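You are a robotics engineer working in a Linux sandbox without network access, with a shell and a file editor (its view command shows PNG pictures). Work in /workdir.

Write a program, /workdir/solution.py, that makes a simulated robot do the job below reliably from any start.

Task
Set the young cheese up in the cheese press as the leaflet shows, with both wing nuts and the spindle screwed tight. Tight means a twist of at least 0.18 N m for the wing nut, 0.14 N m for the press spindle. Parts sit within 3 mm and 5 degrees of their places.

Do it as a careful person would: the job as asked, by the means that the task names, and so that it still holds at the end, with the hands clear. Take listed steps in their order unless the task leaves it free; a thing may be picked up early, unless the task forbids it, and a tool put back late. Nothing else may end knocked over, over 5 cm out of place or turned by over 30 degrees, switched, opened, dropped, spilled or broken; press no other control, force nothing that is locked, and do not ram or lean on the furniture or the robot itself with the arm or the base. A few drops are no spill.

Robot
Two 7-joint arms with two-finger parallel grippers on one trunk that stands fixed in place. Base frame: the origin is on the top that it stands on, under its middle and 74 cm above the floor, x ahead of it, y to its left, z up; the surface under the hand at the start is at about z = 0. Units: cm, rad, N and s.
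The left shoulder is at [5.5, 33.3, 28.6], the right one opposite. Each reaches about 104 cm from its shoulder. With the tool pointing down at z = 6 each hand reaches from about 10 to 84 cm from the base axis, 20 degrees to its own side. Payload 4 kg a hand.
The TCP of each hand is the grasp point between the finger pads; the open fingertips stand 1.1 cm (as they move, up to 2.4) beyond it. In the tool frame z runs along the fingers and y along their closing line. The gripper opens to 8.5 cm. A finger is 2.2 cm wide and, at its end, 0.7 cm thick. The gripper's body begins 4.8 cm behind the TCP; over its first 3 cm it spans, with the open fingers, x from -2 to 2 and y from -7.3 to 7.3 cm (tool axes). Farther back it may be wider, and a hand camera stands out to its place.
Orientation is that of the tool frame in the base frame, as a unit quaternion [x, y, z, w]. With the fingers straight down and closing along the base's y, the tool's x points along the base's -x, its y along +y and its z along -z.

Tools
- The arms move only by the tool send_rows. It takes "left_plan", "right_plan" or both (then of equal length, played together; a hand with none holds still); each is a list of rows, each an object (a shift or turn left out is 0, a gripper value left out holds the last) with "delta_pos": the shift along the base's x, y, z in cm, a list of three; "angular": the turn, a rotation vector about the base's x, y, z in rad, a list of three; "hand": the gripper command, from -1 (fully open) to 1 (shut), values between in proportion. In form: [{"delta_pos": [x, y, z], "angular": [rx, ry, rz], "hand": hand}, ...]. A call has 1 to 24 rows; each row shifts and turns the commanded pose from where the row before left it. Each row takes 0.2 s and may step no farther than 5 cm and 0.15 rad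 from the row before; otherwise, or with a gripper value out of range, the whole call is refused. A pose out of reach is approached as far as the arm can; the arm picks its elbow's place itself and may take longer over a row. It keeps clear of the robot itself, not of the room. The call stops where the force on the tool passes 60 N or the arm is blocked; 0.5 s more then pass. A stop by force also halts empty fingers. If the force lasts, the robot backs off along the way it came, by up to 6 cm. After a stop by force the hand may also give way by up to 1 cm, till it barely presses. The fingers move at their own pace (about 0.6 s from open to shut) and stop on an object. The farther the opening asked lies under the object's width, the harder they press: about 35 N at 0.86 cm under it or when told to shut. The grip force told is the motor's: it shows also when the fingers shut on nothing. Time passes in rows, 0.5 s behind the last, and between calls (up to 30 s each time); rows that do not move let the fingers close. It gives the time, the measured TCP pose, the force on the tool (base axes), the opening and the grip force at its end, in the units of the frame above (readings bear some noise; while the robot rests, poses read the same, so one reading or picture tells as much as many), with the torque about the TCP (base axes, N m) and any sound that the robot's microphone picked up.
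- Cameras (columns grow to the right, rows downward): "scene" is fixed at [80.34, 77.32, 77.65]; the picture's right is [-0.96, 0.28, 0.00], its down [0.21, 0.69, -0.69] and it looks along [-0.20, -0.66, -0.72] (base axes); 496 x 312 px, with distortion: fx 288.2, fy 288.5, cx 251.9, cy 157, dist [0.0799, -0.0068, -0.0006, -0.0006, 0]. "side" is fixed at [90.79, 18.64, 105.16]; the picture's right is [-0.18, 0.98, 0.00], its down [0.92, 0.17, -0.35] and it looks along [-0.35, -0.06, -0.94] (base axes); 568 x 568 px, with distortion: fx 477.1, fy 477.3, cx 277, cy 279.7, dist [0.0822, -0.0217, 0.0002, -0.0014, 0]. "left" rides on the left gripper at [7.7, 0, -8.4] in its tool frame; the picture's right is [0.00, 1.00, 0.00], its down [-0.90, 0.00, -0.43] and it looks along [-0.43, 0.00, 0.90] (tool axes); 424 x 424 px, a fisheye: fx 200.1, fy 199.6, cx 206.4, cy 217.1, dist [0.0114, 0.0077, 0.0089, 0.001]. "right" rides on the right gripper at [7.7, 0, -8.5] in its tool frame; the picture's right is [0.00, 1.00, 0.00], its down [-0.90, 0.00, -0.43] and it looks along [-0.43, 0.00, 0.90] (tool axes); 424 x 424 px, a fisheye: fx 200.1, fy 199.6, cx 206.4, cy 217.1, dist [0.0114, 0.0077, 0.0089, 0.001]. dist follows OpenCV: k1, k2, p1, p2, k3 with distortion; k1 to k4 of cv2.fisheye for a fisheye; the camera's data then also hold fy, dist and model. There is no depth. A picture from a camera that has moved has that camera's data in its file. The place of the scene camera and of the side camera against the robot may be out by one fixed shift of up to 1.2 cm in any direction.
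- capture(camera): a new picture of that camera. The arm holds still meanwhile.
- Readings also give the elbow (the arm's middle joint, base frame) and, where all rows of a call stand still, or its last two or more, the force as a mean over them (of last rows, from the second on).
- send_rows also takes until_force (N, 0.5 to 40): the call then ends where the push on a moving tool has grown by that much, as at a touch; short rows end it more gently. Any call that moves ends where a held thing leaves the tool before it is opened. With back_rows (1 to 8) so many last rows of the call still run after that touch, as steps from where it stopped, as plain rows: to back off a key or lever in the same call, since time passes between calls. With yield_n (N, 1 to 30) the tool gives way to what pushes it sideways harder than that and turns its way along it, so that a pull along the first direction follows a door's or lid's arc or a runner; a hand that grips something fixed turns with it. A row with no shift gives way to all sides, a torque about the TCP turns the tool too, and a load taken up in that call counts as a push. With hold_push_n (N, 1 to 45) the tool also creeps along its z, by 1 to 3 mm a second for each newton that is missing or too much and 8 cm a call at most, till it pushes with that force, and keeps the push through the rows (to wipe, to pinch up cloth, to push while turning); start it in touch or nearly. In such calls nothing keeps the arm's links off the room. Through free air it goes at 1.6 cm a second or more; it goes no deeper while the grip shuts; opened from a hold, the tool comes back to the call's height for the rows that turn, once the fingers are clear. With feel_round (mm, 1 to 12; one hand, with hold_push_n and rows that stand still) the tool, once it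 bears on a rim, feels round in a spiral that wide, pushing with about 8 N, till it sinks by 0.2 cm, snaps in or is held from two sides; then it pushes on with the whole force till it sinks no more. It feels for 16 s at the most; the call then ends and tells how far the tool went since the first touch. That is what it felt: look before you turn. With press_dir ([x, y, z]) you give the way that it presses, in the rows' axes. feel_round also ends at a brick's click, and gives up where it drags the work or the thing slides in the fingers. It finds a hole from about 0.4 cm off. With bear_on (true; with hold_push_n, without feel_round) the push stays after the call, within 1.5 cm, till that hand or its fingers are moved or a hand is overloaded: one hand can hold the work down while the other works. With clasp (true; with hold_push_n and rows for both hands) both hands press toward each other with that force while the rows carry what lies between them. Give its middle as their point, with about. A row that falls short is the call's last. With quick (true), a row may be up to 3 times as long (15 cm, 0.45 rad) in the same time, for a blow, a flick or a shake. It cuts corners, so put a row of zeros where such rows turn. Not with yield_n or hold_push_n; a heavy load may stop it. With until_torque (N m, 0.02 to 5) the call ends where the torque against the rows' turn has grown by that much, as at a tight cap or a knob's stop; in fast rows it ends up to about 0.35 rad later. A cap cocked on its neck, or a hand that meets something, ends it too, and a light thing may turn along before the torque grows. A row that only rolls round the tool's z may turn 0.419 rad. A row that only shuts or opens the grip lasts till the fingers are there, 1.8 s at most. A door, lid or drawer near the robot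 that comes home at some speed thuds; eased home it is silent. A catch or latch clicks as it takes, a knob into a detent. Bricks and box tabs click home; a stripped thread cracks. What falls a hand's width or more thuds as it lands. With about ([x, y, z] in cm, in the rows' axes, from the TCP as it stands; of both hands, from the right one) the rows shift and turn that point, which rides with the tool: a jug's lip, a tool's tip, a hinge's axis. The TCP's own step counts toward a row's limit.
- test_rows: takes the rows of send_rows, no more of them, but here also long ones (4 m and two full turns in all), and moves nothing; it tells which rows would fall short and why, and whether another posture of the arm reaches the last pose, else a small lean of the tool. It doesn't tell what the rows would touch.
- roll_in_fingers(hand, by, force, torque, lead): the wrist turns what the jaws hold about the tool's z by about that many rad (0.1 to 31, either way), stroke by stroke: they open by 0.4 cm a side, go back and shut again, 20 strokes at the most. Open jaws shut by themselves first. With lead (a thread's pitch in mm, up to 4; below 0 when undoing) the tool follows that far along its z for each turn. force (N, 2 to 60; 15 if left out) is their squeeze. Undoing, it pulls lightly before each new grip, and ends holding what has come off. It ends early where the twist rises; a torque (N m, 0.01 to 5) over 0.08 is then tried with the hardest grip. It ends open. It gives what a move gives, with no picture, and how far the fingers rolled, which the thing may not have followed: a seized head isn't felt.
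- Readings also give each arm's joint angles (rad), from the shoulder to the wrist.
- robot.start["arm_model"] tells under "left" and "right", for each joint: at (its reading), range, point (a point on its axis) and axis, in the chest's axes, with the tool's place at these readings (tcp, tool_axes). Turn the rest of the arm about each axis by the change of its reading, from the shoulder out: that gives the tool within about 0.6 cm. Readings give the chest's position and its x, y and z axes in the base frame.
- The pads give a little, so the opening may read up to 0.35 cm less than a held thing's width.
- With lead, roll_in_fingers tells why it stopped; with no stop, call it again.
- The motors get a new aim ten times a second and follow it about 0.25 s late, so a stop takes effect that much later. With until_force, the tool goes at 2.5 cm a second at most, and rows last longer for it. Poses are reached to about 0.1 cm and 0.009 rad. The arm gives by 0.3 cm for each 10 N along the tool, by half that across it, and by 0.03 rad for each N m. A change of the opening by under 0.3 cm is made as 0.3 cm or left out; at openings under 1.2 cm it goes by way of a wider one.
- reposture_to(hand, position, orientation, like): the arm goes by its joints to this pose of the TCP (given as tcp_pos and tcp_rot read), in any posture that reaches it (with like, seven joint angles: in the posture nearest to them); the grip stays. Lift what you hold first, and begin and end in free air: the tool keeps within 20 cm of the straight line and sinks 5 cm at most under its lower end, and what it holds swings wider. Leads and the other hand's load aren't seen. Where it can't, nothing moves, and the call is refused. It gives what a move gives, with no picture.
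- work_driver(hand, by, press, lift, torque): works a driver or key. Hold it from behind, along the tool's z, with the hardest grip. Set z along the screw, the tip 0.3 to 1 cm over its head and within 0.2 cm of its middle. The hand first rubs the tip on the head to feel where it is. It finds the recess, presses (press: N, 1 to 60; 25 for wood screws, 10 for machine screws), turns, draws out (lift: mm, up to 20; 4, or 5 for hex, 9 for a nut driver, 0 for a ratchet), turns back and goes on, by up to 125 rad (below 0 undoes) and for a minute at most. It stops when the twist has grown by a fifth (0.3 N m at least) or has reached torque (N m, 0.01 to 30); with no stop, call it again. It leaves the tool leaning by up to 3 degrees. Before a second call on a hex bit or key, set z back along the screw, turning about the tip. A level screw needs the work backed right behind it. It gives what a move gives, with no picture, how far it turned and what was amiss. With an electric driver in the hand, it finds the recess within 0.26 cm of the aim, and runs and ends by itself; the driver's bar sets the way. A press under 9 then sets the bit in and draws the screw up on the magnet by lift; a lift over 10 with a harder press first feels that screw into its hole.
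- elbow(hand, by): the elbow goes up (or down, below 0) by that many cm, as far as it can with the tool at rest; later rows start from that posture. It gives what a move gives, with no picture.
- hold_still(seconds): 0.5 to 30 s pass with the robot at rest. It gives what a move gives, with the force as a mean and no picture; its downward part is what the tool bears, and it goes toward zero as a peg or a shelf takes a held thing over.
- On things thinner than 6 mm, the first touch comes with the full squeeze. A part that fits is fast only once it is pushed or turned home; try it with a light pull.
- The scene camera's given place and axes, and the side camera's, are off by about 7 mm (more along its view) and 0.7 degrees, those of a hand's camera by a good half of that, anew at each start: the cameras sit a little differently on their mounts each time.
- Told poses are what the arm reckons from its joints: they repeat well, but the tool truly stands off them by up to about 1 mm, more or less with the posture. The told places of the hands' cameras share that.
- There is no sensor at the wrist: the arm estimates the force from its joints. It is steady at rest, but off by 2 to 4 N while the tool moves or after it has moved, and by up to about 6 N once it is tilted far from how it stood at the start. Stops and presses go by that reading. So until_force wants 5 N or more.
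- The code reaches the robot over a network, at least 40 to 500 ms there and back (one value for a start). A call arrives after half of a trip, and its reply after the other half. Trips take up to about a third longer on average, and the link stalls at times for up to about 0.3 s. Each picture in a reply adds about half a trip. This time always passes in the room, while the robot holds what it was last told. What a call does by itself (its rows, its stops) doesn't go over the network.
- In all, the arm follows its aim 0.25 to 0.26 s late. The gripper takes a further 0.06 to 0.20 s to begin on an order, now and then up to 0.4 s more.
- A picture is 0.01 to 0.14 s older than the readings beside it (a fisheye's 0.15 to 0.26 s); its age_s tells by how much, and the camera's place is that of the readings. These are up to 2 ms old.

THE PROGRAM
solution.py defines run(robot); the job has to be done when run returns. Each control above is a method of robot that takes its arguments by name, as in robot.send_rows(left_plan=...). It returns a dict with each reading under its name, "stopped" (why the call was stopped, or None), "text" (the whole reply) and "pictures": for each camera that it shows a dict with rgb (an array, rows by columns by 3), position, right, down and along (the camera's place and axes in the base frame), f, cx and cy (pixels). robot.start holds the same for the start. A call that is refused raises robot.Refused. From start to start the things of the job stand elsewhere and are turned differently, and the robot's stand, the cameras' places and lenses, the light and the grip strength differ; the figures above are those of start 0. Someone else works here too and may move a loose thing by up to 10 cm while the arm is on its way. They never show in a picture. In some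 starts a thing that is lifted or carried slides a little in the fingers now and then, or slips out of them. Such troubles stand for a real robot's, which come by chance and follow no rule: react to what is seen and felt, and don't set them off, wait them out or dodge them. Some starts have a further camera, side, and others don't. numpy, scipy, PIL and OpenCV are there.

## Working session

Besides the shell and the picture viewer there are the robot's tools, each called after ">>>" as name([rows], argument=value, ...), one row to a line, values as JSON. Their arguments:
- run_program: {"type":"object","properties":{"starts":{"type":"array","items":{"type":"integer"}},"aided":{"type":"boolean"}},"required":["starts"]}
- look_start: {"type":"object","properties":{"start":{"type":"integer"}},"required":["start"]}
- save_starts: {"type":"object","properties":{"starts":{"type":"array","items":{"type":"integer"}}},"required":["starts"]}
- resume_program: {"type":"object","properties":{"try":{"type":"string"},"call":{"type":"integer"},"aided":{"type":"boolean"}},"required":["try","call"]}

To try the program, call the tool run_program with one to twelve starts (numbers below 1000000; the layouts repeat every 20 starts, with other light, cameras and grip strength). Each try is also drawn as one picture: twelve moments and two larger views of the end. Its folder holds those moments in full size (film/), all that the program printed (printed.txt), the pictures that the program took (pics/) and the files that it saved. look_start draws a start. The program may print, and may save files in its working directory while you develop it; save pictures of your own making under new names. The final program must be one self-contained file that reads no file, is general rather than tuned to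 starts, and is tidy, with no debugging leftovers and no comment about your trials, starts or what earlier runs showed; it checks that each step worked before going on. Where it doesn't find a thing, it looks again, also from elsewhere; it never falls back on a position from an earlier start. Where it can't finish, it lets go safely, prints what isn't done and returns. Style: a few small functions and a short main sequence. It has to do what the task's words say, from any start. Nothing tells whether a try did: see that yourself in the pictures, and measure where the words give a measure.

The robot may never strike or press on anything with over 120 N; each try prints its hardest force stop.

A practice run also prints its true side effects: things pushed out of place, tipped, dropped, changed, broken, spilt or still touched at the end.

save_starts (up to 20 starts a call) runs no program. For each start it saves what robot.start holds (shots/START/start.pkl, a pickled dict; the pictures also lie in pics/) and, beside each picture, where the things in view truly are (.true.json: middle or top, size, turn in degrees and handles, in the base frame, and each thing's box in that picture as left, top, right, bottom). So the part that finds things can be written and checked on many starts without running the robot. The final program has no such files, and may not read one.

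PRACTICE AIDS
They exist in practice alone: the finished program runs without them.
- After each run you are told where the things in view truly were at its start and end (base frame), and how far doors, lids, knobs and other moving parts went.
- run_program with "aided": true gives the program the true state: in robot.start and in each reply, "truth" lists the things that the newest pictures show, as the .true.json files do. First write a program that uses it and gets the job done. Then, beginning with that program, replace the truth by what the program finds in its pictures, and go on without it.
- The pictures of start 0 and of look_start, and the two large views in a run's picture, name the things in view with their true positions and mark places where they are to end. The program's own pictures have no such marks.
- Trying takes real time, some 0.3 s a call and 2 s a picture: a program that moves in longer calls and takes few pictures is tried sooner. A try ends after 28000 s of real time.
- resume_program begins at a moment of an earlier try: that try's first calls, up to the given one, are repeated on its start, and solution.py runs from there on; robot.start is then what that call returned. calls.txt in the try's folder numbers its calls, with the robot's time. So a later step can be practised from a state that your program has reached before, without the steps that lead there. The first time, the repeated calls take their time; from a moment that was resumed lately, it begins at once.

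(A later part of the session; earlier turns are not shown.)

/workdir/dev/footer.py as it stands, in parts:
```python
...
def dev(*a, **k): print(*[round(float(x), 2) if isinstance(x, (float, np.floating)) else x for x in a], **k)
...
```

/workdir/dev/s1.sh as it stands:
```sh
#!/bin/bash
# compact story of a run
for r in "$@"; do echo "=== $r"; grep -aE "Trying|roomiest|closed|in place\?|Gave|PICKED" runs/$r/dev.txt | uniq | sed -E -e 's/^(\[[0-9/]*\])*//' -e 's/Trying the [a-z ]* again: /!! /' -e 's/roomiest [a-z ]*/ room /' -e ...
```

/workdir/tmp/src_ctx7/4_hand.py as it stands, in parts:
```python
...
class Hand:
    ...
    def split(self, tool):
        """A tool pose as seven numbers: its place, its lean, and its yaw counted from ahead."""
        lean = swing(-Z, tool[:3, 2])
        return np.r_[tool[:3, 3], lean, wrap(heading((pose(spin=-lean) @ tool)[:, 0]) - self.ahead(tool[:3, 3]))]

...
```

>>> run_program(starts=[100,101,102,103,104,105,106,107,108,109], aided=false)

```text
start 100: the program ran to its end; ended at 1710 s after 673 calls; force stops 0; side effects: none; picture: runs/029_start100/film.png
truly, at the start (base frame, cm): cheese press middle [44.3, 12.9, 7.5], turned -97.0 degrees; draining disc middle [60.3, -13.8, 2.0], turned 86.0 degrees; cheese mould middle [69.7, -11.5, 3.3], turned -109.0 degrees; young cheese middle [48.6, -9.5, 3.0], turned -32.0 degrees; wooden follower middle [40.5, -23.0, 2.8], turned 67.0 degrees; crossbar middle [61.4, 37.6, 1.6], turned -86.0 degrees; press spindle middle [47.5, 46.1, 3.3], turned -72.0 degrees; wing nut middle [52.9, 29.5, 1.9], turned 43.0 degrees; wing nut middle [58.3, 52.0, 1.9], turned -108.0 degrees; mould parts board middle [52.4, -19.3, 0.8], turned 86.0 degrees;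 spindle parts board middle [52.1, 39.6, 1.9], turned 87.0 degrees
truly, at the end (base frame, cm): cheese press middle [44.2, 13.0, 7.5], turned -96.0 degrees; draining disc middle [44.2, 13.0, 2.2], turned 109.0 degrees; cheese mould middle [44.2, 12.9, 5.4], turned -72.0 degrees; young cheese middle [44.2, 13.0, 4.8], turned -7.0 degrees; wooden follower middle [44.2, 13.0, 8.9], turned 103.0 degrees; crossbar middle [44.2, 12.9, 13.0], turned 84.0 degrees; press spindle middle [44.2, 12.9, 14.3], turned -149.0 degrees; wing nut middle [43.4, 6.0, 14.8], turned 34.0 degrees; wing nut middle [44.9, 19.9, 14.8], turned -145.0 degrees; spindle parts board middle [52.1, 39.6, 1.9], turned 87.0 degrees; mould parts board middle [52.4, -19.3, 0.8], turned 86.0 degrees; kitchen door lever middle [22.9, -69.4, 28.1], turned to -0.0 degrees (shut 0.0, open 40.0); cheese press leaflet middle [24.8, 7.6, 13.3], turned 92.0 degrees
truly, parts that move: kitchen door lever turns from 0 (shut) to 40 (open) degrees: -0 at the start, -0 to -0 on the way, -0 at the end
The cheese is set up in the press.
calls 673 shots 117 real 2716 cpu 46 mem 291

start 101: the program ran to its end; ended at 1733 s after 678 calls; force stops 0; side effects: none; picture: runs/029_start101/film.png
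truly, at the start (base frame, cm): cheese press middle [44.2, 12.2, 7.5], turned 16.0 degrees; draining disc middle [55.0, -9.3, 2.0], turned 98.0 degrees; cheese mould middle [59.3, -16.9, 3.6], turned -80.0 degrees; young cheese middle [43.4, -18.7, 3.0], turned 17.0 degrees; wooden follower middle [50.0, -27.2, 2.8], turned -166.0 degrees; crossbar middle [59.6, 43.0, 1.6], turned 70.0 degrees; press spindle middle [44.1, 46.4, 3.3], turned 14.0 degrees; wing nut middle [44.0, 28.4, 1.9], turned -123.0 degrees; wing nut middle [49.9, 52.4, 1.1], turned 29.0 degrees; spindle parts board middle [49.0, 38.5, 1.9], turned 90.0 degrees; mould parts board middle [48.3, -16.2, 0.8], turned 98.0 degrees; cheese press leaflet middle [20.0, 2.7, 13.3], turned 89.0 degrees
truly, at the end (base frame, cm): cheese press middle [44.2, 12.2, 7.5], turned 16.0 degrees; draining disc middle [44.2, 12.2, 2.2], turned -175.0 degrees; cheese mould middle [44.2, 12.2, 5.4], turned -39.0 degrees; young cheese middle [44.3, 12.2, 4.8], turned 45.0 degrees; wooden follower middle [44.3, 12.3, 8.9], turned -129.0 degrees; crossbar middle [44.3, 12.2, 13.0], turned 16.0 degrees; press spindle middle [44.3, 12.2, 14.3], turned -112.0 degrees; wing nut middle [37.5, 10.4, 14.8], turned -161.0 degrees; wing nut middle [51.0, 14.1, 14.9], turned -136.0 degrees; spindle parts board middle [49.3, 38.6, 1.9], turned 89.0 degrees; mould parts board middle [48.3, -16.2, 0.8], turned 98.0 degrees; kitchen door lever middle [17.9, -69.4, 28.1], turned to -0.0 degrees (shut 0.0, open 40.0)
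truly, parts that move: kitchen door lever turns from 0 (shut) to 40 (open) degrees: -0 at the start, -0 to -0 on the way, -0 at the end
Trying the wing nut again: the wing nut cannot be gripped properly as it lies
The cheese is set up in the press.
calls 678 shots 125 real 2722 cpu 52 mem 292

start 102: the program ran to its end; ended at 1686 s after 738 calls; force stops 0; side effects: none; picture: runs/029_start102/film.png
truly, at the start (base frame, cm): cheese press middle [44.0, -1.6, 7.5], turned 82.0 degrees; draining disc middle [59.5, -27.7, 2.0], turned 94.0 degrees; cheese mould middle [65.1, -45.9, 3.6], turned -11.0 degrees; young cheese middle [45.5, -31.9, 3.0], turned 143.0 degrees; wooden follower middle [54.9, -38.7, 2.8], turned -8.0 degrees; crossbar middle [63.6, 32.5, 1.6], turned -126.0 degrees; press spindle middle [47.2, 31.7, 3.3], turned 52.0 degrees; wing nut middle [45.9, 14.7, 1.9], turned -154.0 degrees; wing nut middle [48.8, 39.6, 0.8], turned 22.0 degrees; spindle parts board middle [54.0, 23.5, 1.9], turned 90.0 degrees; mould parts board middle [52.5, -34.2, 0.8], turned 94.0 degrees; cheese press leaflet middle [25.0, -6.0, 13.3], turned 90.0 degrees
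truly, at the end (base frame, cm): cheese press middle [44.0, -1.7, 7.5], turned 82.0 degrees; draining disc middle [44.1, -1.7, 2.2], turned 133.0 degrees; cheese mould middle [44.0, -1.7, 5.4], turned 39.0 degrees; young cheese middle [44.0, -1.6, 4.8], turned -176.0 degrees; wooden follower middle [44.1, -1.6, 8.9], turned 30.0 degrees; crossbar middle [44.0, -1.7, 13.0], turned 82.0 degrees; press spindle middle [44.0, -1.7, 14.3], turned -120.0 degrees; wing nut middle [45.0, 5.3, 14.8], turned -169.0 degrees; wing nut middle [43.1, -8.6, 14.8], turned -79.0 degrees; mould parts board middle [52.5, -34.2, 0.8], turned 94.0 degrees; spindle parts board middle [54.0, 23.5, 1.9], turned 90.0 degrees
Trying the follower again: the follower has moved
The cheese is set up in the press.
calls 738 shots 128 real 2695 cpu 69 mem 292

start 103: the program ran to its end; ended at 1471 s after 651 calls; force stops 0; side effects: none; picture: runs/029_start103/film.png
truly, at the start (base frame, cm): cheese press middle [49.7, -3.6, 7.5], turned -46.0 degrees; draining disc middle [61.5, -29.5, 2.0], turned 90.0 degrees; cheese mould middle [66.5, -43.8, 3.6], turned 168.0 degrees; young cheese middle [48.2, -20.4, 2.6], turned -107.0 degrees; wooden follower middle [41.8, -41.7, 2.8], turned -18.0 degrees; crossbar middle [64.9, 33.1, 1.6], turned -109.0 degrees; press spindle middle [45.9, 24.3, 4.7], turned 93.0 degrees; wing nut middle [51.2, 17.2, 1.9], turned 12.0 degrees; wing nut middle [52.0, 25.9, 1.9], turned -120.0 degrees; spindle parts board middle [54.4, 24.8, 1.9], turned 93.0 degrees; mould parts board middle [54.0, -35.5, 0.8], turned 90.0 degrees; cheese press leaflet middle [27.0, -10.1, 13.3], turned 89.0 degrees
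truly, at the end (base frame, cm): cheese press middle [49.7, -3.6, 7.5], turned -46.0 degrees; draining disc middle [49.8, -3.6, 2.2], turned 105.0 degrees; cheese mould middle [49.6, -3.7, 5.4], turned -177.0 degrees; young cheese middle [49.8, -3.7, 4.8], turned -152.0 degrees; wooden follower middle [49.6, -3.7, 8.9], turned 24.0 degrees; crossbar middle [49.8, -3.7, 13.0], turned 134.0 degrees; press spindle middle [49.8, -3.7, 14.3], turned 157.0 degrees; wing nut middle [54.6, -8.6, 14.8], turned 18.0 degrees; wing nut middle [44.8, 1.4, 14.9], turned -153.0 degrees; mould parts board middle [54.0, -35.5, 0.8], turned 90.0 degrees; spindle parts board middle [54.4, 24.8, 1.9], turned 93.0 degrees; cheese press leaflet middle [27.0, -10.1, 13.3], turned 89.0 degrees
Trying the follower again: the follower slipped out of the fingers
The cheese is set up in the press.
calls 651 shots 121 real 2451 cpu 77 mem 283

start 104: the program ran to its end; ended at 1866 s after 925 calls; force stops 0; side effects: none; picture: runs/029_start104/film.png
truly, at the start (base frame, cm): cheese press middle [39.2, -2.7, 7.5], turned 92.0 degrees; draining disc middle [56.1, -27.1, 2.0], turned 87.0 degrees; cheese mould middle [60.4, -35.4, 3.6], turned -88.0 degrees; young cheese middle [51.3, -18.8, 2.8], turned -110.0 degrees; wooden follower middle [35.6, -20.3, 2.8], turned -154.0 degrees; crossbar middle [50.2, 34.5, 1.6], turned -179.0 degrees; press spindle middle [40.5, 28.5, 4.7], turned 90.0 degrees; wing nut middle [47.5, 13.0, 0.8], turned 26.0 degrees; wing nut middle [52.2, 44.3, 0.8], turned 179.0 degrees; spindle parts board middle [49.0, 28.5, 1.9], turned 90.0 degrees; mould parts board middle [48.2, -32.7, 0.8], turned 87.0 degrees; cheese press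 leaflet middle [19.7, 1.2, 13.3], turned 91.0 degrees
truly, at the end (base frame, cm): cheese press middle [39.2, -2.7, 7.5], turned 91.0 degrees; draining disc middle [39.3, -2.7, 2.2], turned 141.0 degrees; cheese mould middle [39.2, -2.6, 5.4], turned -133.0 degrees; young cheese middle [39.1, -2.5, 4.8], turned -152.0 degrees; wooden follower middle [39.2, -2.5, 8.9], turned -142.0 degrees; crossbar middle [39.3, -2.6, 13.0], turned 91.0 degrees; press spindle middle [39.3, -2.6, 14.3], turned 158.0 degrees; wing nut middle [39.4, -9.7, 14.8], turned 93.0 degrees; wing nut middle [39.0, 4.3, 14.8], turned 19.0 degrees; mould parts board middle [48.2, -32.7, 0.8], turned 87.0 degrees; spindle parts board middle [49.0, 28.5, 1.9], turned 90.0 degrees
Trying the draining disc again: the draining disc slipped out of the fingers
Trying the wing nut again: the wing nut slipped out of the fingers
Trying the wing nut again: the wing nut cannot be gripped properly as it lies
Trying the wing nut again: the fingers did not get the wing nut off its place
The cheese is set up in the press.
calls 925 shots 137 real 3048 cpu 56 mem 283

start 105: the program ran to its end; ended at 1465 s after 639 calls; force stops 0; side effects: none; picture: runs/029_start105/film.png
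truly, at the start (base frame, cm): cheese press middle [44.4, 1.2, 7.5], turned 167.0 degrees; draining disc middle [56.3, -18.1, 2.0], turned 88.0 degrees; cheese mould middle [62.4, -36.7, 3.3], turned -66.0 degrees; young cheese middle [46.2, -15.0, 3.0], turned -36.0 degrees; wooden follower middle [56.0, -26.4, 2.8], turned 61.0 degrees; crossbar middle [55.6, 47.2, 1.6], turned 101.0 degrees; press spindle middle [41.3, 38.4, 3.3], turned 167.0 degrees; wing nut middle [49.2, 18.3, 1.1], turned 2.0 degrees; wing nut middle [50.1, 43.0, 1.9], turned 98.0 degrees; spindle parts board middle [48.9, 34.4, 1.9], turned 91.0 degrees; mould parts board middle [48.6, -23.9, 0.8], turned 88.0 degrees; cheese press leaflet middle [19.7, -0.8, 13.3], turned 93.0 degrees
truly, at the end (base frame, cm): cheese press middle [44.3, 1.2, 7.5], turned 167.0 degrees; draining disc middle [44.4, 1.1, 2.2], turned 89.0 degrees; cheese mould middle [44.4, 1.1, 5.4], turned 4.0 degrees; young cheese middle [44.4, 1.2, 4.8], turned -19.0 degrees; wooden follower middle [44.3, 1.2, 8.9], turned 96.0 degrees; crossbar middle [44.3, 1.2, 13.0], turned -14.0 degrees; press spindle middle [44.3, 1.2, 14.3], turned -126.0 degrees; wing nut middle [37.5, 2.8, 14.8], turned 22.0 degrees; wing nut middle [51.1, -0.5, 14.8], turned 20.0 degrees; spindle parts board middle [48.9, 34.4, 1.9], turned 91.0 degrees; mould parts board middle [48.6, -23.9, 0.8], turned 88.0 degrees; kitchen door lever middle [17.9, -74.4, 28.1], turned to -0.0 degrees (shut 0.0, open 40.0)
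truly, parts that move: kitchen door lever turns from 0 (shut) to 40 (open) degrees: -0 at the start, -0 to -0 on the way, -0 at the end
The cheese is set up in the press.
calls 639 shots 117 real 2334 cpu 49 mem 283

start 106: the program ran to its end; ended at 1667 s after 714 calls; force stops 0; side effects: none; picture: runs/029_start106/film.png
truly, at the start (base frame, cm): cheese press middle [44.1, -7.4, 7.5], turned 77.0 degrees; draining disc middle [60.8, -28.2, 2.0], turned 103.0 degrees; cheese mould middle [67.3, -39.8, 3.6], turned -160.0 degrees; young cheese middle [58.9, -37.2, 3.0], turned -175.0 degrees; wooden follower middle [51.9, -40.8, 2.8], turned 50.0 degrees; crossbar middle [64.8, 23.9, 1.6], turned 89.0 degrees; press spindle middle [53.7, 31.4, 3.3], turned 40.0 degrees; wing nut middle [51.0, 12.8, 1.9], turned 66.0 degrees; wing nut middle [52.2, 37.0, 1.9], turned -16.0 degrees; cheese press leaflet middle [25.0, -6.0, 13.3], turned 90.0 degrees; mould parts board middle [54.9, -35.8, 0.8], turned 103.0 degrees; spindle parts board middle [55.3, 24.0, 1.9], turned 89.0 degrees
truly, at the end (base frame, cm): cheese press middle [44.1, -7.4, 7.5], turned 77.0 degrees; draining disc middle [44.0, -7.4, 2.2], turned 102.0 degrees; cheese mould middle [44.1, -7.4, 5.4], turned -117.0 degrees; young cheese middle [44.0, -7.5, 4.8], turned -135.0 degrees; wooden follower middle [44.1, -7.5, 8.9], turned 93.0 degrees; crossbar middle [44.1, -7.4, 13.0], turned 77.0 degrees; press spindle middle [44.1, -7.4, 14.3], turned -126.0 degrees; wing nut middle [42.5, -14.2, 14.8], turned -168.0 degrees; wing nut middle [45.7, -0.6, 14.8], turned 11.0 degrees; mould parts board middle [54.9, -35.8, 0.8], turned 103.0 degrees; spindle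 parts board middle [55.3, 24.0, 1.9], turned 89.0 degrees
Trying the cheese again: the cheese has moved
The cheese is set up in the press.
calls 714 shots 135 real 2579 cpu 60 mem 285

start 107: the program ran to its end; ended at 1844 s after 835 calls; force stops 0; side effects: none; picture: runs/029_start107/film.png
truly, at the start (base frame, cm): cheese press middle [45.5, 1.7, 7.5], turned 146.0 degrees; draining disc middle [56.5, -24.5, 2.0], turned 90.0 degrees; cheese mould middle [32.6, -36.0, 3.3], turned -111.0 degrees; young cheese middle [45.9, -15.0, 2.5], turned 1.0 degrees; wooden follower middle [34.2, -16.7, 2.6], turned -12.0 degrees; crossbar middle [48.5, 41.3, 1.6], turned 175.0 degrees; press spindle middle [47.8, 35.5, 3.3], turned 86.0 degrees; wing nut middle [50.6, 16.4, 1.9], turned 47.0 degrees; wing nut middle [58.9, 35.4, 1.9], turned -162.0 degrees; mould parts board middle [49.0, -30.5, 0.8], turned 90.0 degrees; spindle parts board middle [51.8, 29.3, 1.9], turned 84.0 degrees; cheese press leaflet middle [19.9, 6.2, 13.3], turned 90.0 degrees
truly, at the end (base frame, cm): cheese press middle [45.5, 1.7, 7.5], turned 146.0 degrees; draining disc middle [45.4, 1.7, 2.2], turned 130.0 degrees; cheese mould middle [45.4, 1.6, 5.4], turned -106.0 degrees; young cheese middle [45.3, 1.5, 4.8], turned 3.0 degrees; wooden follower middle [45.4, 1.7, 8.9], turned 40.0 degrees; crossbar middle [45.4, 1.7, 13.0], turned 146.0 degrees; press spindle middle [45.4, 1.7, 14.3], turned -115.0 degrees; wing nut middle [51.3, -2.2, 14.8], turned 6.0 degrees; wing nut middle [39.6, 5.5, 14.8], turned -161.0 degrees; mould parts board middle [49.0, -30.5, 0.8], turned 90.0 degrees; spindle parts board middle [51.8, 29.3, 1.9], turned 84.0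 degrees
Trying the draining disc again: the draining disc slipped out of the fingers
Trying the draining disc again: there is no room for the gripper at the draining disc
Trying the cheese again: the cheese slipped out of the fingers
Trying the cheese again: the cheese slipped out of the fingers
Trying the crossbar again: the crossbar cannot be gripped properly as it lies
The cheese is set up in the press.
calls 835 shots 148 real 2806 cpu 55 mem 283

start 108: the program ran to its end; ended at 2035 s after 835 calls; force stops 0; side effects: none; picture: runs/029_start108/film.png
truly, at the start (base frame, cm): cheese press middle [49.9, -3.1, 7.5], turned 108.0 degrees; draining disc middle [60.1, -24.8, 2.0], turned 90.0 degrees; cheese mould middle [66.8, -37.9, 3.6], turned -124.0 degrees; young cheese middle [53.0, -20.2, 3.0], turned -3.0 degrees; wooden follower middle [49.7, -33.9, 2.8], turned -103.0 degrees; crossbar middle [51.8, 39.9, 1.6], turned -170.0 degrees; press spindle middle [45.7, 31.0, 3.3], turned 156.0 degrees; wing nut middle [52.7, 12.6, 1.1], turned -21.0 degrees; wing nut middle [54.3, 27.9, 1.9], turned 0.0 degrees; cheese press leaflet middle [27.4, 6.7, 13.3], turned 89.0 degrees; mould parts board middle [52.6, -30.9, 0.8], turned 90.0 degrees; spindle parts board middle [53.9, 29.1, 1.9], turned 91.0 degrees
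truly, at the end (base frame, cm): cheese press middle [49.9, -3.1, 7.5], turned 108.0 degrees; draining disc middle [49.9, -3.1, 2.2], turned 126.0 degrees; cheese mould middle [49.9, -3.1, 5.4], turned -65.0 degrees; young cheese middle [49.9, -3.1, 4.8], turned 34.0 degrees; wooden follower middle [50.0, -3.1, 8.9], turned -70.0 degrees; crossbar middle [49.9, -3.1, 13.0], turned 108.0 degrees; press spindle middle [49.9, -3.1, 14.3], turned -170.0 degrees; wing nut middle [47.7, 3.6, 14.8], turned -95.0 degrees; wing nut middle [52.0, -9.7, 14.8], turned 17.0 degrees; mould parts board middle [52.6, -30.9, 0.8], turned 90.0 degrees; spindle parts board middle [54.0, 29.1, 1.9], turned 91.0 degrees; cheese press leaflet middle [27.4, 6.7, 13.3], turned 89.0 degrees
Trying the draining disc again: the draining disc slipped out of the fingers
Trying the wing nut again: the wing nut slipped out of the fingers
Trying the wing nut again: the fingers did not get the wing nut off its place
Trying the wing nut again: the fingers did not get the wing nut off its place
Trying the wing nut again: the wing nut slipped out of the fingers
The cheese is set up in the press.
calls 835 shots 154 real 3024 cpu 57 mem 283

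start 109: the program ran to its end; ended at 1611 s after 674 calls; force stops 0; side effects: none; picture: runs/029_start109/film.png
truly, at the start (base frame, cm): cheese press middle [51.7, -0.9, 7.5], turned -7.0 degrees; draining disc middle [59.5, -18.1, 2.0], turned 102.0 degrees; cheese mould middle [38.7, -22.1, 3.6], turned -175.0 degrees; young cheese middle [53.2, -20.4, 3.0], turned 13.0 degrees; wooden follower middle [59.1, -30.9, 2.8], turned 139.0 degrees; crossbar middle [63.7, 37.6, 1.6], turned -94.0 degrees; press spindle middle [47.0, 42.7, 3.3], turned 154.0 degrees; wing nut middle [58.1, 24.1, 1.9], turned -28.0 degrees; wing nut middle [53.7, 44.6, 1.9], turned -94.0 degrees; spindle parts board middle [52.9, 34.0, 1.9], turned 94.0 degrees; mould parts board middle [53.4, -25.5, 0.8], turned 102.0 degrees; cheese press leaflet middle [25.0, 4.0, 13.3], turned 90.0 degrees
truly, at the end (base frame, cm): cheese press middle [51.8, -0.9, 7.5], turned -7.0 degrees; draining disc middle [51.7, -0.9, 2.2], turned 116.0 degrees; cheese mould middle [51.8, -1.0, 5.4], turned -147.0 degrees; young cheese middle [51.8, -1.1, 4.8], turned 37.0 degrees; wooden follower middle [51.9, -1.0, 8.9], turned 165.0 degrees; crossbar middle [51.8, -1.0, 13.0], turned 172.0 degrees; press spindle middle [51.8, -1.0, 14.3], turned -121.0 degrees; wing nut middle [58.7, -1.8, 14.8], turned 28.0 degrees; wing nut middle [44.8, 0.0, 14.8], turned -154.0 degrees; spindle parts board middle [52.9, 34.0, 1.9], turned 94.0 degrees; mould parts board middle [53.4, -25.5, 0.8], turned 102.0 degrees; kitchen door lever middle [22.9, -74.4, 28.1], turned to -0.0 degrees (shut 0.0, open 40.0)
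truly, parts that move: kitchen door lever turns from 0 (shut) to 40 (open) degrees: -0 at the start, -0 to -0 on the way, -0 at the end
Trying the follower again: the follower has moved
The cheese is set up in the press.
calls 674 shots 124 real 2581 cpu 50 mem 287
```

```bash
cd /workdir && for r in runs/029_start*; do echo "== $r"; grep -aoE "(    twist -?[0-9.]+)+" $r/dev.txt | awk '{print $NF}' | tr '\n' ' '; echo; grep -aE "STOP|TEXT.*(crack|thud)" $r/dev.txt | sed -E 's/^(\[[0-9/]*\])*//' | cut -c1-150 | head -8; done
```

```text
== runs/029_start100
0.45 -0.09 0.58 0.42 0.64 -0.01 -0.03 0.75 
    twist -0.06    twist 0.01    twist 0.06    twist 0.19    twist 0.26    twist 0.45STOP 406 stopped in row 1 (left hand): the held thing left the to
STOP 462 stopped in row 2 (left hand): it sank and bears again, or is held from two sides; the commanded pose is now th
    twist 0.42STOP 508 stopped in row 1 (left hand): the held thing left the tool; the commanded pose is now the measured one
== runs/029_start101
0.28 0.65 0.56 0.0 0.07 0.56 
    twist 0.04    twist 0.28STOP 387 stopped in row 1 (left hand): the held thing left the tool; the commanded pose is now the measured one
STOP 432 stopped in row 3 (left hand): the held thing left the tool; the commanded pose is now the measured one
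== runs/029_start102
0.05 0.46 0.07 0.71 0.83 0.16 0.64 
STOP 336 stopped in row 2 (left hand): it sank and bears again, or is held from two sides; the commanded pose is now th
    twist 0.3    twist 0.05    twist 0.08    twist 0.46STOP 469 stopped in row 1 (right hand): the held thing left the tool; the commanded pose is now
STOP 526 stopped in row 2 (left hand): it sank and bears again, or is held from two sides; the commanded pose is now th
== runs/029_start103
0.55 0.15 0.69 0.6 0.58 
STOP 245 stopped in row 6 (right hand): the held thing left the tool; the commanded pose is now the measured one
    twist 0.05    twist 0.06    twist 0.01    twist 0.21    twist 0.08    twist 0.55STOP 430 stopped in row 1 (left hand): the held thing left the too
    twist 0.15STOP 431 stopped in row 1 (left hand): the held thing left the tool; the commanded pose is now the measured one
== runs/029_start104
0.88 0.01 0.08 0.19 -0.01 0.29 0.6 0.07 -0.01 0.04 0.03 0.02 0.07 0.19 0.32 0.79 
STOP 94 stopped in row 6 (right hand): the held thing left the tool; the commanded pose is now the measured one
TEXT heard: thud
STOP 450 stopped in row 13 (left hand): the held thing left the tool; the commanded pose is now the measured one
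    twist 0.1    twist 0.29STOP 679 stopped in row 1 (left hand): the held thing left the tool; the commanded pose is now the measured one
== runs/029_start105
0.72 0.71 0.83 
STOP 447 stopped in row 2 (left hand): it sank and bears again, or is held from two sides; the commanded pose is now th
== runs/029_start106
0.56 0.39 -0.01 0.6 0.85 
STOP 508 stopped in row 2 (left hand): it sank and bears again, or is held from two sides; the commanded pose is now th
    twist 0.06    twist 0.32    twist 0.39STOP 568 stopped in row 1 (left hand): the held thing left the tool; the commanded pose is now the measured 
STOP 647 stopped in row 2 (right hand): it sank and bears again, or is held from two sides; the commanded pose is now t
== runs/029_start107
0.02 0.09 0.08 0.44 0.83 0.42 0.6 0.81 
TEXT heard: thud
STOP 90 stopped in row 8 (right hand): the held thing left the tool; the commanded pose is now the measured one
STOP 259 stopped in row 5 (right hand): the held thing left the tool; the commanded pose is now the measured one
STOP 286 stopped in row 6 (right hand): the held thing left the tool; the commanded pose is now the measured one
STOP 458 stopped in row 2 (left hand): it sank and bears again, or is held from two sides; the commanded pose is now th
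    twist 0.44STOP 587 stopped in row 1 (left hand): the held thing left the tool; the commanded pose is now the measured one
    twist 0.42STOP 686 stopped in row 1 (left hand): the held thing left the tool; the commanded pose is now the measured one
== runs/029_start108
0.64 0.39 0.57 0.03 0.92 
STOP 94 stopped in row 8 (right hand): the held thing left the tool; the commanded pose is now the measured one
STOP 148 stopped in row 2 (right hand): it sank and bears again, or is held from two sides; the commanded pose is now t
TEXT heard: thud
STOP 434 stopped in row 6 (left hand): the held thing left the tool; the commanded pose is now the measured one
STOP 524 stopped in row 8 (left hand): the held thing left the tool; the commanded pose is now the measured one
    twist 0.39STOP 668 stopped in row 1 (right hand): the held thing left the tool; the commanded pose is now the measured one
== runs/029_start109
0.04 0.77 0.71 0.08 0.59 
STOP 327 stopped in row 2 (left hand): it sank and bears again, or is held from two sides; the commanded pose is now th
STOP 374 stopped in row 2 (left hand): it sank and bears again, or is held from two sides; the commanded pose is now th
```

View /workdir/runs/029_start107/film.png

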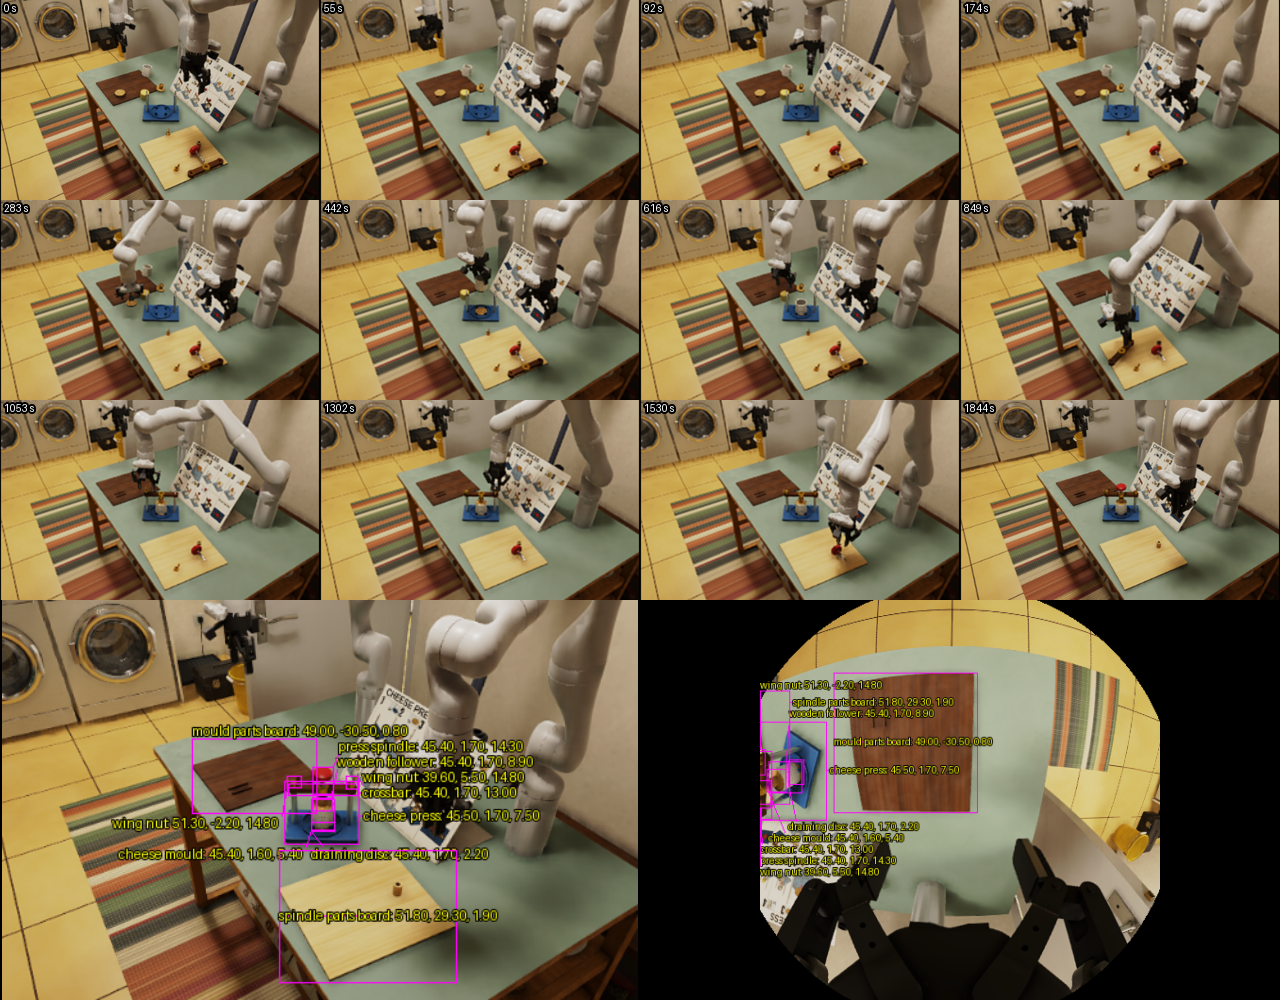

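```bash
cd /workdir && cat > dev/t1.py <<'EOF'
import sys, re, pickle, glob
import numpy as np
for d in sorted(sum((glob.glob('runs/%s*' % a) for a in sys.argv[1:]), [])):
    txt = open(d + '/dev.txt', errors='ignore').read()
    txt = re.sub(r'STOP \d+ [^\n]*\n', '|', txt)
    out = []
    blocks = re.split(r'(?=  stroke 0 )', txt)[1:]
    for b in blocks:
        strokes = re.findall(r'stroke (\d+) \[[^\]]*\] (-?[\d.]+) (-?[\d.]+) ([\d.]+) (\w+)', b)
        last = b[b.rfind('  stroke'):]
        tw = re.findall(r'twist (-?[\d.]+)', last)
        out.append('n%s slack %s w%s: %s' % (strokes[-1][0], strokes[-1][1], strokes[-1][3], ' '.join(tw[-4:])))
    print(d[5:], ' || '.join(out))
EOF
python3 dev/t1.py 029
```

```text
029_start100 n12 slack -0.15 w2.38: 0.53 0.58 || n11 slack -0.02 w2.16: 0.21 0.51 0.54 0.64 || n15 slack 0.04 w4.97: 0.31 0.19 0.34 0.75
029_start101 n11 slack -0.06 w2.04: 0.04 0.28 0.65 || n11 slack -0.14 w1.96: 0.27 0.46 0.56 || n15 slack 0.02 w4.64: 0.02 0.56
029_start102 n13 slack 0.05 w2.25: 0.38 0.55 0.71 || n11 slack -0.14 w2.05: 0.1 0.05 0.24 0.83 || n14 slack 0.07 w4.65: -0.06 0.64
029_start103 n11 slack 0.12 w1.84: 0.55 0.15 0.16 0.69 || n11 slack 0.03 w2.09: 0.22 -0.02 0.09 0.6 || n14 slack -0.04 w4.61: 0.36 0.51 0.32 0.58
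029_start104 n11 slack 0.05 w2.03: 0.0 0.12 0.14 0.88 || n15 slack 0.04 w1.95: 0.05 0.19 0.32 0.6 || n19 slack -0.08 w4.63: 0.08 0.79
029_start105 n11 slack 0.09 w1.79: 0.03 0.06 0.25 0.72 || n11 slack -0.06 w2.48: 0.06 0.16 0.15 0.71 || n14 slack -0.1 w4.64: 0.32 0.3 0.42 0.83
029_start106 n11 slack -0.11 w2.05: 0.18 0.39 0.56 || n12 slack -0.11 w2.19: 0.6 || n14 slack 0.0 w4.64: -0.23 0.36 0.85
029_start107 n14 slack -0.04 w2.27: 0.11 0.28 0.49 0.83 || n11 slack 0.09 w1.75: 0.2 0.14 0.32 0.6 || n14 slack 0.0 w4.58: 0.4 0.31 0.52 0.81
029_start108 n11 slack 0.01 w1.99: 0.07 0.19 0.52 0.64 || n11 slack 0.1 w2.25: -0.06 0.07 0.22 0.57 || n15 slack -0.12 w4.81: 0.3 0.92
029_start109 n12 slack 0.1 w2.36: 0.04 -0.03 0.77 || n11 slack 0.16 w1.92: 0.09 0.4 0.5 0.71 || n15 slack 0.25 w4.65: -0.04 0.42 0.54 0.59
```

```bash
cd /workdir && grep -a "slipped out" runs/02[1-59]*/dev.txt | sed -E 's/:(\[[0-9/]*\])*/ /; s/Trying the .* again: //' | awk '{print $1, $3, $4}' | sed 's#runs/##; s#/dev.txt##' | tr '\n' ';'; echo; bash dev/s1.sh 029_start104 029_start107 029_start108 029_start101
```

```text
023_start10 draining disc;023_start16 spindle slipped;023_start5 follower slipped;023_start8 cheese slipped;023_start8 cheese slipped;024_start6 follower slipped;024_start6 wing nut;024_start6 wing nut;024_start7 wing nut;024_start9 wing nut;025_start16 mould slipped;025_start16 crossbar slipped;025_start43 cheese slipped;025_start43 crossbar slipped;025_start43 wing nut;025_start9 wing nut;025_start9 wing nut;029_start103 follower slipped;029_start104 draining disc;029_start104 wing nut;029_start107 draining disc;029_start107 cheese slipped;029_start107 cheese slipped;029_start108 draining disc;029_start108 wing nut;029_start108 wing nut;
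=== 029_start104
@ 1.2 | room 70 1.95 5.8 [ 56.14 -27.05 3.71 -0.02 0.01 0. -0.48] | cl 5.77 17.3 | room 7 0.31 5.8 [39.28 -2.57 5.49 -0.01 -0.01 0. 0.07] |!! the draining disc slipped out of the fingers |
@ 0.6 |@ 0.1 | room 95 7.13 5.8 [ 60.44 -35.33 6.04 -0. -0. 0. 0.11] | cl 5.8 19.2 | room 15 1.53 5.8 [39.28 -2.64 7.83 -0.01 -0.01 0. -1.45] |@ 0.2 |@ 20.5 | room 95 3.53 4.8 [ 51.39 -17.77 5.66 -0.36 0.02 0. 1.18] | cl 4.76 8.9 
@ 88.2 | room 7 0.35 4.0 [53.19 43.29 2.54 -0.45 -0.02 0. 1.41] | cl 2.16 33.1 |!! OUT |
@ 90.3 | room 2 3.81 4 [53.69 29.15 3.19 0. 0. 0. 1.14] | cl 2.55 33.2 |!! the fingers did not get the wing nut off its place |
@ 50.5 | room 1 0.55 1.8 [57.73 30.85 3.79 0.04 0.55 -0. 0.34] | cl 1.79 32.9 | room 19 0.95 1.8 [38.61 3.94 17.37 0.25 -0.24 0. 1.54] |@ 2.6 | room 2 1.88 4.0 [39.03 4.41 17.7 0. -0. 0. 1.56] |@ 2.1 |@ 1.4 | room 29 3.75 4.6 [40.
=== 029_start107
@ 1.8 | room 95 4.58 5.8 [ 56.49 -24.58 3.7 -0.03 0.01 0. 0.03] | cl 5.67 16.9 | room 6 0.31 5.7 [45.47 1.52 5.49 -0.01 0.01 0. -0.26] |!! the draining disc slipped out of the fingers |
@ 2.1 | room 2 0.36 5.8 [ 54.63 -14.29 1.95 -0.3 0.15 0. 0.83] | cl 5.77 16.6 |!! there is no room for the gripper at the draining disc |
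@ 0.2 | room 95 3.96 5.8 [ 52.01 -30.08 2.89 -0. 0. 0. -0.01] | cl 5.77 17.7 | room 6 0.31 5.8 [45.47 1.54 5.47 0.01 -0. 0. -0.25] |@ 1.0 |@ 11.7 | room 16 3.6 5.8 [ 32.33 -36.09 5.73 -0.01 -0.03 0. 0.13] | cl 5.81 18.2 | room 7 0
@ 0.4 | room 93 2.79 4.8 [ 46.41 -14.55 5.26 -0.01 0. 0. 0.06] | cl 4.76 7.7 |!! the cheese slipped out of the fingers |
@ 0.5 | room 94 2.77 4.8 [ 46.3 -14.34 5.25 -0.01 0. 0. 0.11] | cl 4.76 8.1 | room 19 0.49 4.8 [45.43 1.48 10.73 0.01 0.01 -0. -0.25] |@ 2.7 |@ 0.6 | room 95 3.63 2.4 [38.63 -9.19 4.25 -0. 0.01 0. -0.13] | cl 2.42 44.7 | room 19 0
@ 5.9 | room 5 3.33 3.2 [59.37 24.44 3.42 0.1 0.04 -0. 0.55] | cl 3.18 44.8 | room 1 1.96 3.2 [45.47 1.46 14.99 0.03 -0.01 0. 0.08] |@ 1.4 |@ 1.3 | room 9 3.84 1.8 [50.61 16.29 3.67 0.02 0.01 -0. 1.17] | cl 1.78 45.0 | room 19 0.9
=== 029_start108
@ 1.2 | room 66 2.18 5.8 [ 60.17 -24.82 3.67 -0. 0.02 0. -0.03] | cl 5.75 6.5 | room 10 0.32 5.8 [49.94 -3.09 5.47 -0.01 0.01 0. 0.24] |!! the draining disc slipped out of the fingers |
@ 0.4 |@ 0.2 | room 88 7.1 5.8 [ 66.78 -37.89 6.01 -0. 0. 0. 0.09] | cl 5.71 5.9 | room 16 1.39 5.7 [49.92 -3.12 7.76 -0. -0. 0. 0.48] |@ 0.4 |@ 1.4 | room 85 2.26 4.8 [ 53. -20.15 6.11 -0.02 0.01 0. -0.07] | cl 4.72 3.6 | room 19
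@ 134.1 | room 1 3.91 4 [55.03 16.42 3.29 0. 0. -0. 0.36] | cl 2.08 21.9 |!! the fingers did not get the wing nut off its place |
@ 87.1 | room 2 0.37 4 [55.05 16.32 3.04 -0.04 0.04 0. 1.08] | cl 1.68 21.6 |!! the fingers did not get the wing nut off its place |
@ 89.7 | room 67 1.38 2.9 [54.25 16.38 3.43 -0. 0. 0. -0.94] | cl 2.08 21.9 |!! the wing nut slipped out of the fingers |
@ 85.5 | room 1 3.52 4 [50.96 16.92 3.06 0.02 -0.08 0. 0.53] | cl 3.89 21.4 | cl 1.68 21.7 | room 19 0.93 1.7 [47.68 3.39 17.47 0.02 -0.04 0. 1.53] |@ 1.1 | room 2 2.27 4.0 [47.76 3.53 17.72 0. 0. -0. 1.16] |@ 0.9 |@ 90.8 | room 1
=== 029_start101
@ 1.3 | room 70 2.33 5.8 [55.04 -9.29 3.72 -0.02 -0.01 0. -0.89] | cl 5.72 17.1 | room 6 0.31 5.7 [44.36 12.19 5.5 -0.01 -0.01 0. 0.18] |@ 0.8 |@ 0.2 | room 45 3.93 5.8 [ 49.53 -16.54 6.05 -0. -0. 0. 0.01] | cl 5.72 16.9 | room 13
@ 1.2 | room 10 3.95 1.8 [51.98 32.86 3.75 0.01 0.02 -0. -1.06] | cl 1.8 37.0 | room 19 1.01 1.8 [50.9 14.26 17.41 -0.01 -0.02 0. 1.47] |@ 1.9 | room 2 1.89 4.0 [50.97 14.15 17.79 -0. -0. 0. 1.44] |@ 1.2 |@ 72.0 | room 4 2.92 0.8 
```

```bash
cd /workdir && cat dev/l3.py; python3 dev/l3.py 029_start104 right 84 96; python3 dev/l3.py 029_start108 right 84 96;  python3 dev/l3.py 029_start107 right 84 92; grep -a -B12 -A3 "draining disc slipped" runs/029_start108/dev.txt | cut -c1-200
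```

```text
import pickle,sys,numpy as np
from scipy.spatial.transform import Rotation as R
np.set_printoptions(suppress=True,precision=2,linewidth=170)
L=pickle.load(open('runs/'+sys.argv[1]+'/log.pkl','rb')); side=sys.argv[2]
for i,(n,k,r) in enumerate(L['calls'],1):
    if isinstance(r,str) or n=='capture': continue
    if int(sys.argv[3])<=i<=int(sys.argv[4]):
        rows=k.get(side+'_plan',[])
        if n=='send_rows' and not rows: continue
        M=R.from_quat(r[side+'_tcp_rot']).as_matrix()
        print(i,n[:4],len(rows),np.array(r[side+'_tcp_pos']),'z',M[:,2],'y',M[:,1],'F',np.array(r[side+'_force']).round(0),'w',r[side+'_grip_width'],r[side+'_finger_force'],(r['stopped'] or '')[28:50])
85 send 9 [ 56.17 -27.09   3.67] z [-0.02 -0.01 -1.  ] y [-0.34 -0.94  0.02] F [ 0. -2.  3.] w 7.2 0.0 
86 hold 0 [ 56.18 -27.09   3.68] z [-0.02 -0.01 -1.  ] y [-0.34 -0.94  0.02] F [ 0. -2.  3.] w 7.2 0.0 
88 send 2 [ 56.18 -27.09   3.69] z [-0.02 -0.01 -1.  ] y [-0.34 -0.94  0.02] F [-0. -2.  3.] w 5.77 17.3 
89 send 6 [ 56.12 -27.11   6.62] z [-0.02 -0.01 -1.  ] y [-0.34 -0.94  0.02] F [ 1. -2. -0.] w 5.77 18.3 
90 send 5 [ 56.09 -27.12  18.65] z [-0.03 -0.01 -1.  ] y [-0.34 -0.94  0.01] F [ 1. -1.  0.] w 5.77 18.0 
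91 send 18 [39.35 -2.6  18.58] z [ 0.01 -0.01 -1.  ] y [ 0.73 -0.68  0.01] F [-0. -1.  1.] w 5.77 18.1 
92 hold 0 [39.36 -2.62 18.59] z [ 0.01 -0.01 -1.  ] y [ 0.73 -0.68  0.01] F [-0. -1.  1.] w 5.77 18.1 
94 send 10 [39.3  -2.58 11.02] z [ 0.01 -0.02 -1.  ] y [ 0.73 -0.69  0.02] F [-0. -0.  2.] w 5.43 0.3 ): the held thing left
85 send 9 [ 60.21 -24.79   3.63] z [-0.03 -0.01 -1.  ] y [ 0.13 -0.99  0.01] F [-1. -1.  1.] w 7.2 0.1 
86 hold 0 [ 60.22 -24.79   3.66] z [-0.03 -0.01 -1.  ] y [ 0.13 -0.99  0.01] F [-2. -1.  1.] w 7.2 0.1 
88 send 2 [ 60.22 -24.79   3.65] z [-0.03 -0.01 -1.  ] y [ 0.13 -0.99  0.01] F [-2. -2.  1.] w 5.75 6.5 
89 send 6 [ 60.19 -24.79   6.7 ] z [-0.03 -0.01 -1.  ] y [ 0.13 -0.99  0.01] F [-0.  1. -1.] w 5.75 6.5 
90 send 5 [ 60.21 -24.74  18.58] z [-0.03 -0.01 -1.  ] y [ 0.13 -0.99  0.01] F [-0.  0. -0.] w 5.75 6.1 
91 send 13 [50.01 -3.13 18.52] z [-0.01 -0.01 -1.  ] y [ 0.74 -0.67 -0.  ] F [-0. -2. -1.] w 5.71 5.2 
92 hold 0 [50.01 -3.13 18.53] z [-0.01 -0.01 -1.  ] y [ 0.74 -0.67 -0.  ] F [-0. -2. -1.] w 5.71 5.5 
94 send 10 [49.89 -2.95  9.  ] z [-0.03 -0.03 -1.  ] y [ 0.74 -0.67 -0.  ] F [-0. -0. -1.] w 5.4 0.1 ): the held thing left
84 send 9 [ 56.51 -24.59   3.63] z [-0.04 -0.03 -1.  ] y [ 0.19 -0.98  0.02] F [ 1. -1.  0.] w 7.21 0.1 
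85 hold 0 [ 56.51 -24.58   3.66] z [-0.04 -0.03 -1.  ] y [ 0.19 -0.98  0.02] F [ 1. -1.  0.] w 7.21 0.1 
87 send 2 [ 56.51 -24.58   3.65] z [-0.04 -0.03 -1.  ] y [ 0.19 -0.98  0.02] F [ 1. -1.  1.] w 5.67 16.9 
88 send 6 [ 56.49 -24.63   6.71] z [-0.04 -0.03 -1.  ] y [ 0.19 -0.98  0.02] F [ 1. -1.  1.] w 5.67 16.4 
89 send 5 [ 56.47 -24.64  18.61] z [-0.04 -0.03 -1.  ] y [ 0.19 -0.98  0.02] F [ 2. -0.  0.] w 5.67 17.0 
90 send 15 [ 50.81 -11.17  18.62] z [-0.02 -0.02 -1.  ] y [ 0.33 -0.94  0.01] F [ 1. -1.  1.] w 5.32 0.0 ): the held thing left
[72/19][75/20][78/21]  guess draining disc [ 60.13 -24.82   1.63] 1 0.96
in place? draining disc [-23.8   -3.04  -0.17] 1.2
roomiest draining disc 66 2.18 5.8 [ 60.17 -24.82   3.67  -0.     0.02   0.    -0.03]
[84/22]  recheck draining disc [ 0.01  0.01 -0.01] 1.9 0.94
  last view 0.9
[87/23]  recheck draining disc [-0.    0.   -0.02] 1.2 0.93
  last view 0.88
closed draining disc 5.75 6.5
roomiest draining disc 10 0.32 5.8 [49.94 -3.09  5.47 -0.01  0.01  0.    0.24]
[93/24]  held [-0.01  0.03  0.04] [-0.48  1.39 -0.43] 0.76
  recheck press [-0.01 -0.03  0.  ] 0.2 0.78
STOP 94 stopped in row 8 (right hand): the held thing left the tool; the commanded pose is now the measured one
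Trying the draining disc again: the draining disc slipped out of the fingers
[104/25][107/26][110/27]  recheck press [-0.    0.02  0.  ] 0.1 0.8
  in press draining disc [-0.02 -0.02  0.05] 0.4 0.91
in place? draining disc [-0.01  0.02  0.05] 0.4
```

```bash
cd /workdir && python3 build.py final && python3 -m pyflakes solution.py 2>&1 | head; awk 'length>120{print FILENAME":"FNR": "length}' solution.py | wc -l; awk 'length>120{print FNR": "length": "$0}' solution.py; grep -n "dev\b" solution.py; python3 - <<'EOF'
import ast,re
s=open('/workdir/solution.py').read()
t=ast.parse(s)
names=set()
for n in ast.walk(t):
    if isinstance(n,(ast.FunctionDef,ast.ClassDef)): names.add(n.name)
for n in t.body:
    if isinstance(n,ast.Assign):
        for x in ast.walk(n.targets[0]):
            if isinstance(x,ast.Name): names.add(x.id)
    if isinstance(n,(ast.Import,ast.ImportFrom)):
        for a in n.names: names.add(a.asname or a.name)
for n in sorted(names):
    c=len(re.findall(r'\b'+n+r'\b',s))
    if c<2: print('unused',n)
fs=[(n.end_lineno-n.lineno+1,n.name) for n in ast.walk(t) if isinstance(n,ast.FunctionDef)]
print(len(fs),sorted(fs)[::-1][:14])
EOF
```

```text
1237 lines
python3.13: No module named pyflakes
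14
201: 121:     wing = np.array([(x, y, z) for x, z in ((.8, .28), (2, 1.17), (2, 2.1), (1.2, 2.1), (.8, 1.3)) for y in (-.18, .18)])
244: 122:                .54, (1.1, .1, -1.1), (.35, .3, .7), 1.4, np.pi / 4, ((0, 0), (73, 0), (90, 0), (90, 22.5), (180, 0)), 3.5,
260: 122:                      [[-1.1, half, -3], [1.1, half + 1.4, tip - 0.6]], [[-1.1, -half - 1.4, -3], [1.1, -half, tip - 0.6]],
267: 126: OPEN_PADS = Shape(around(np.array([(s * x, y, z) for x, z in PAD_SIDE for s in (-1, 1) for y in (4.31, 4.95)]), 2), step=0.12)
389: 121:     small = cv2.resize(view.edges.view(np.float32).reshape(*view.edges.shape, 2), None, None, zoom, zoom, cv2.INTER_AREA)
580: 128:         touched = self.send([row(b[:3, 3] - a[:3, 3], spin_of(b @ inv(a))) for a, b in zip(poses, poses[1:])] + [{}], **options)
676: 121:     return [(t.shape, t.at) for t in others(but) if norm((t.middle - place)[:2]) < t.shape.radius + but.shape.radius + 3]
680: 122:     return np.array([table_map(view, height, [(LEAFLET.shape, LEAFLET.at)] * (LEAFLET.at is not None)) for view in views])
790: 127:     feet = [refine(LEAFLET.shape, pose([x, PRESS.at[1, 3], 0], yaw * Z), views[::2], (2, 0, 0, 0, 0, .1), reaches=(5, 3, 2, 1))
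792: 121:     at = max((at @ pose(y * Y) for at in sorted(feet, key=evidence)[-2:] for y in np.arange(-20, 20, 0.4)), key=evidence)
860: 126:     at, fit = search(part.shape, [family], views, shifts, 0.1, (.3, .3, .3, .1, .1, .3), blockers=blockers(part, seat[:3, 3]))
1048: 125:     for shares, (hand, other) in product(([0], [-.15, .15, -.3, .3], [-.5, .5, -.75, .75, -.95, .95]), (hands, hands[::-1])):
1103: 122:     hand.send([row(spin=-np.pi / 22 * Z)] * 22, hold_push_n=4, until_torque=0.4, about=[*(part.at - hand.tool)[:2, 3], 0])
1154: 122:         rows = [row(place - hand.tool[:3, 3]), *finger_rows(opening)] + [row(-sink / 20 * Z, -max(turn, 0) / 20 * Z)] * 20
unused run
121 [(29, 'find'), (27, 'hand_over'), (24, 'install'), (22, 'insert'), (21, 'calibrate'), (20, 'tighten'), (18, 'send'), (17, 'fetch'), (17, 'check_hold'), (16, 'get_bearings'), (15, 'shift_scorer'), (15, 'search'), (14, 'survey'), (14, 'sight')]
```

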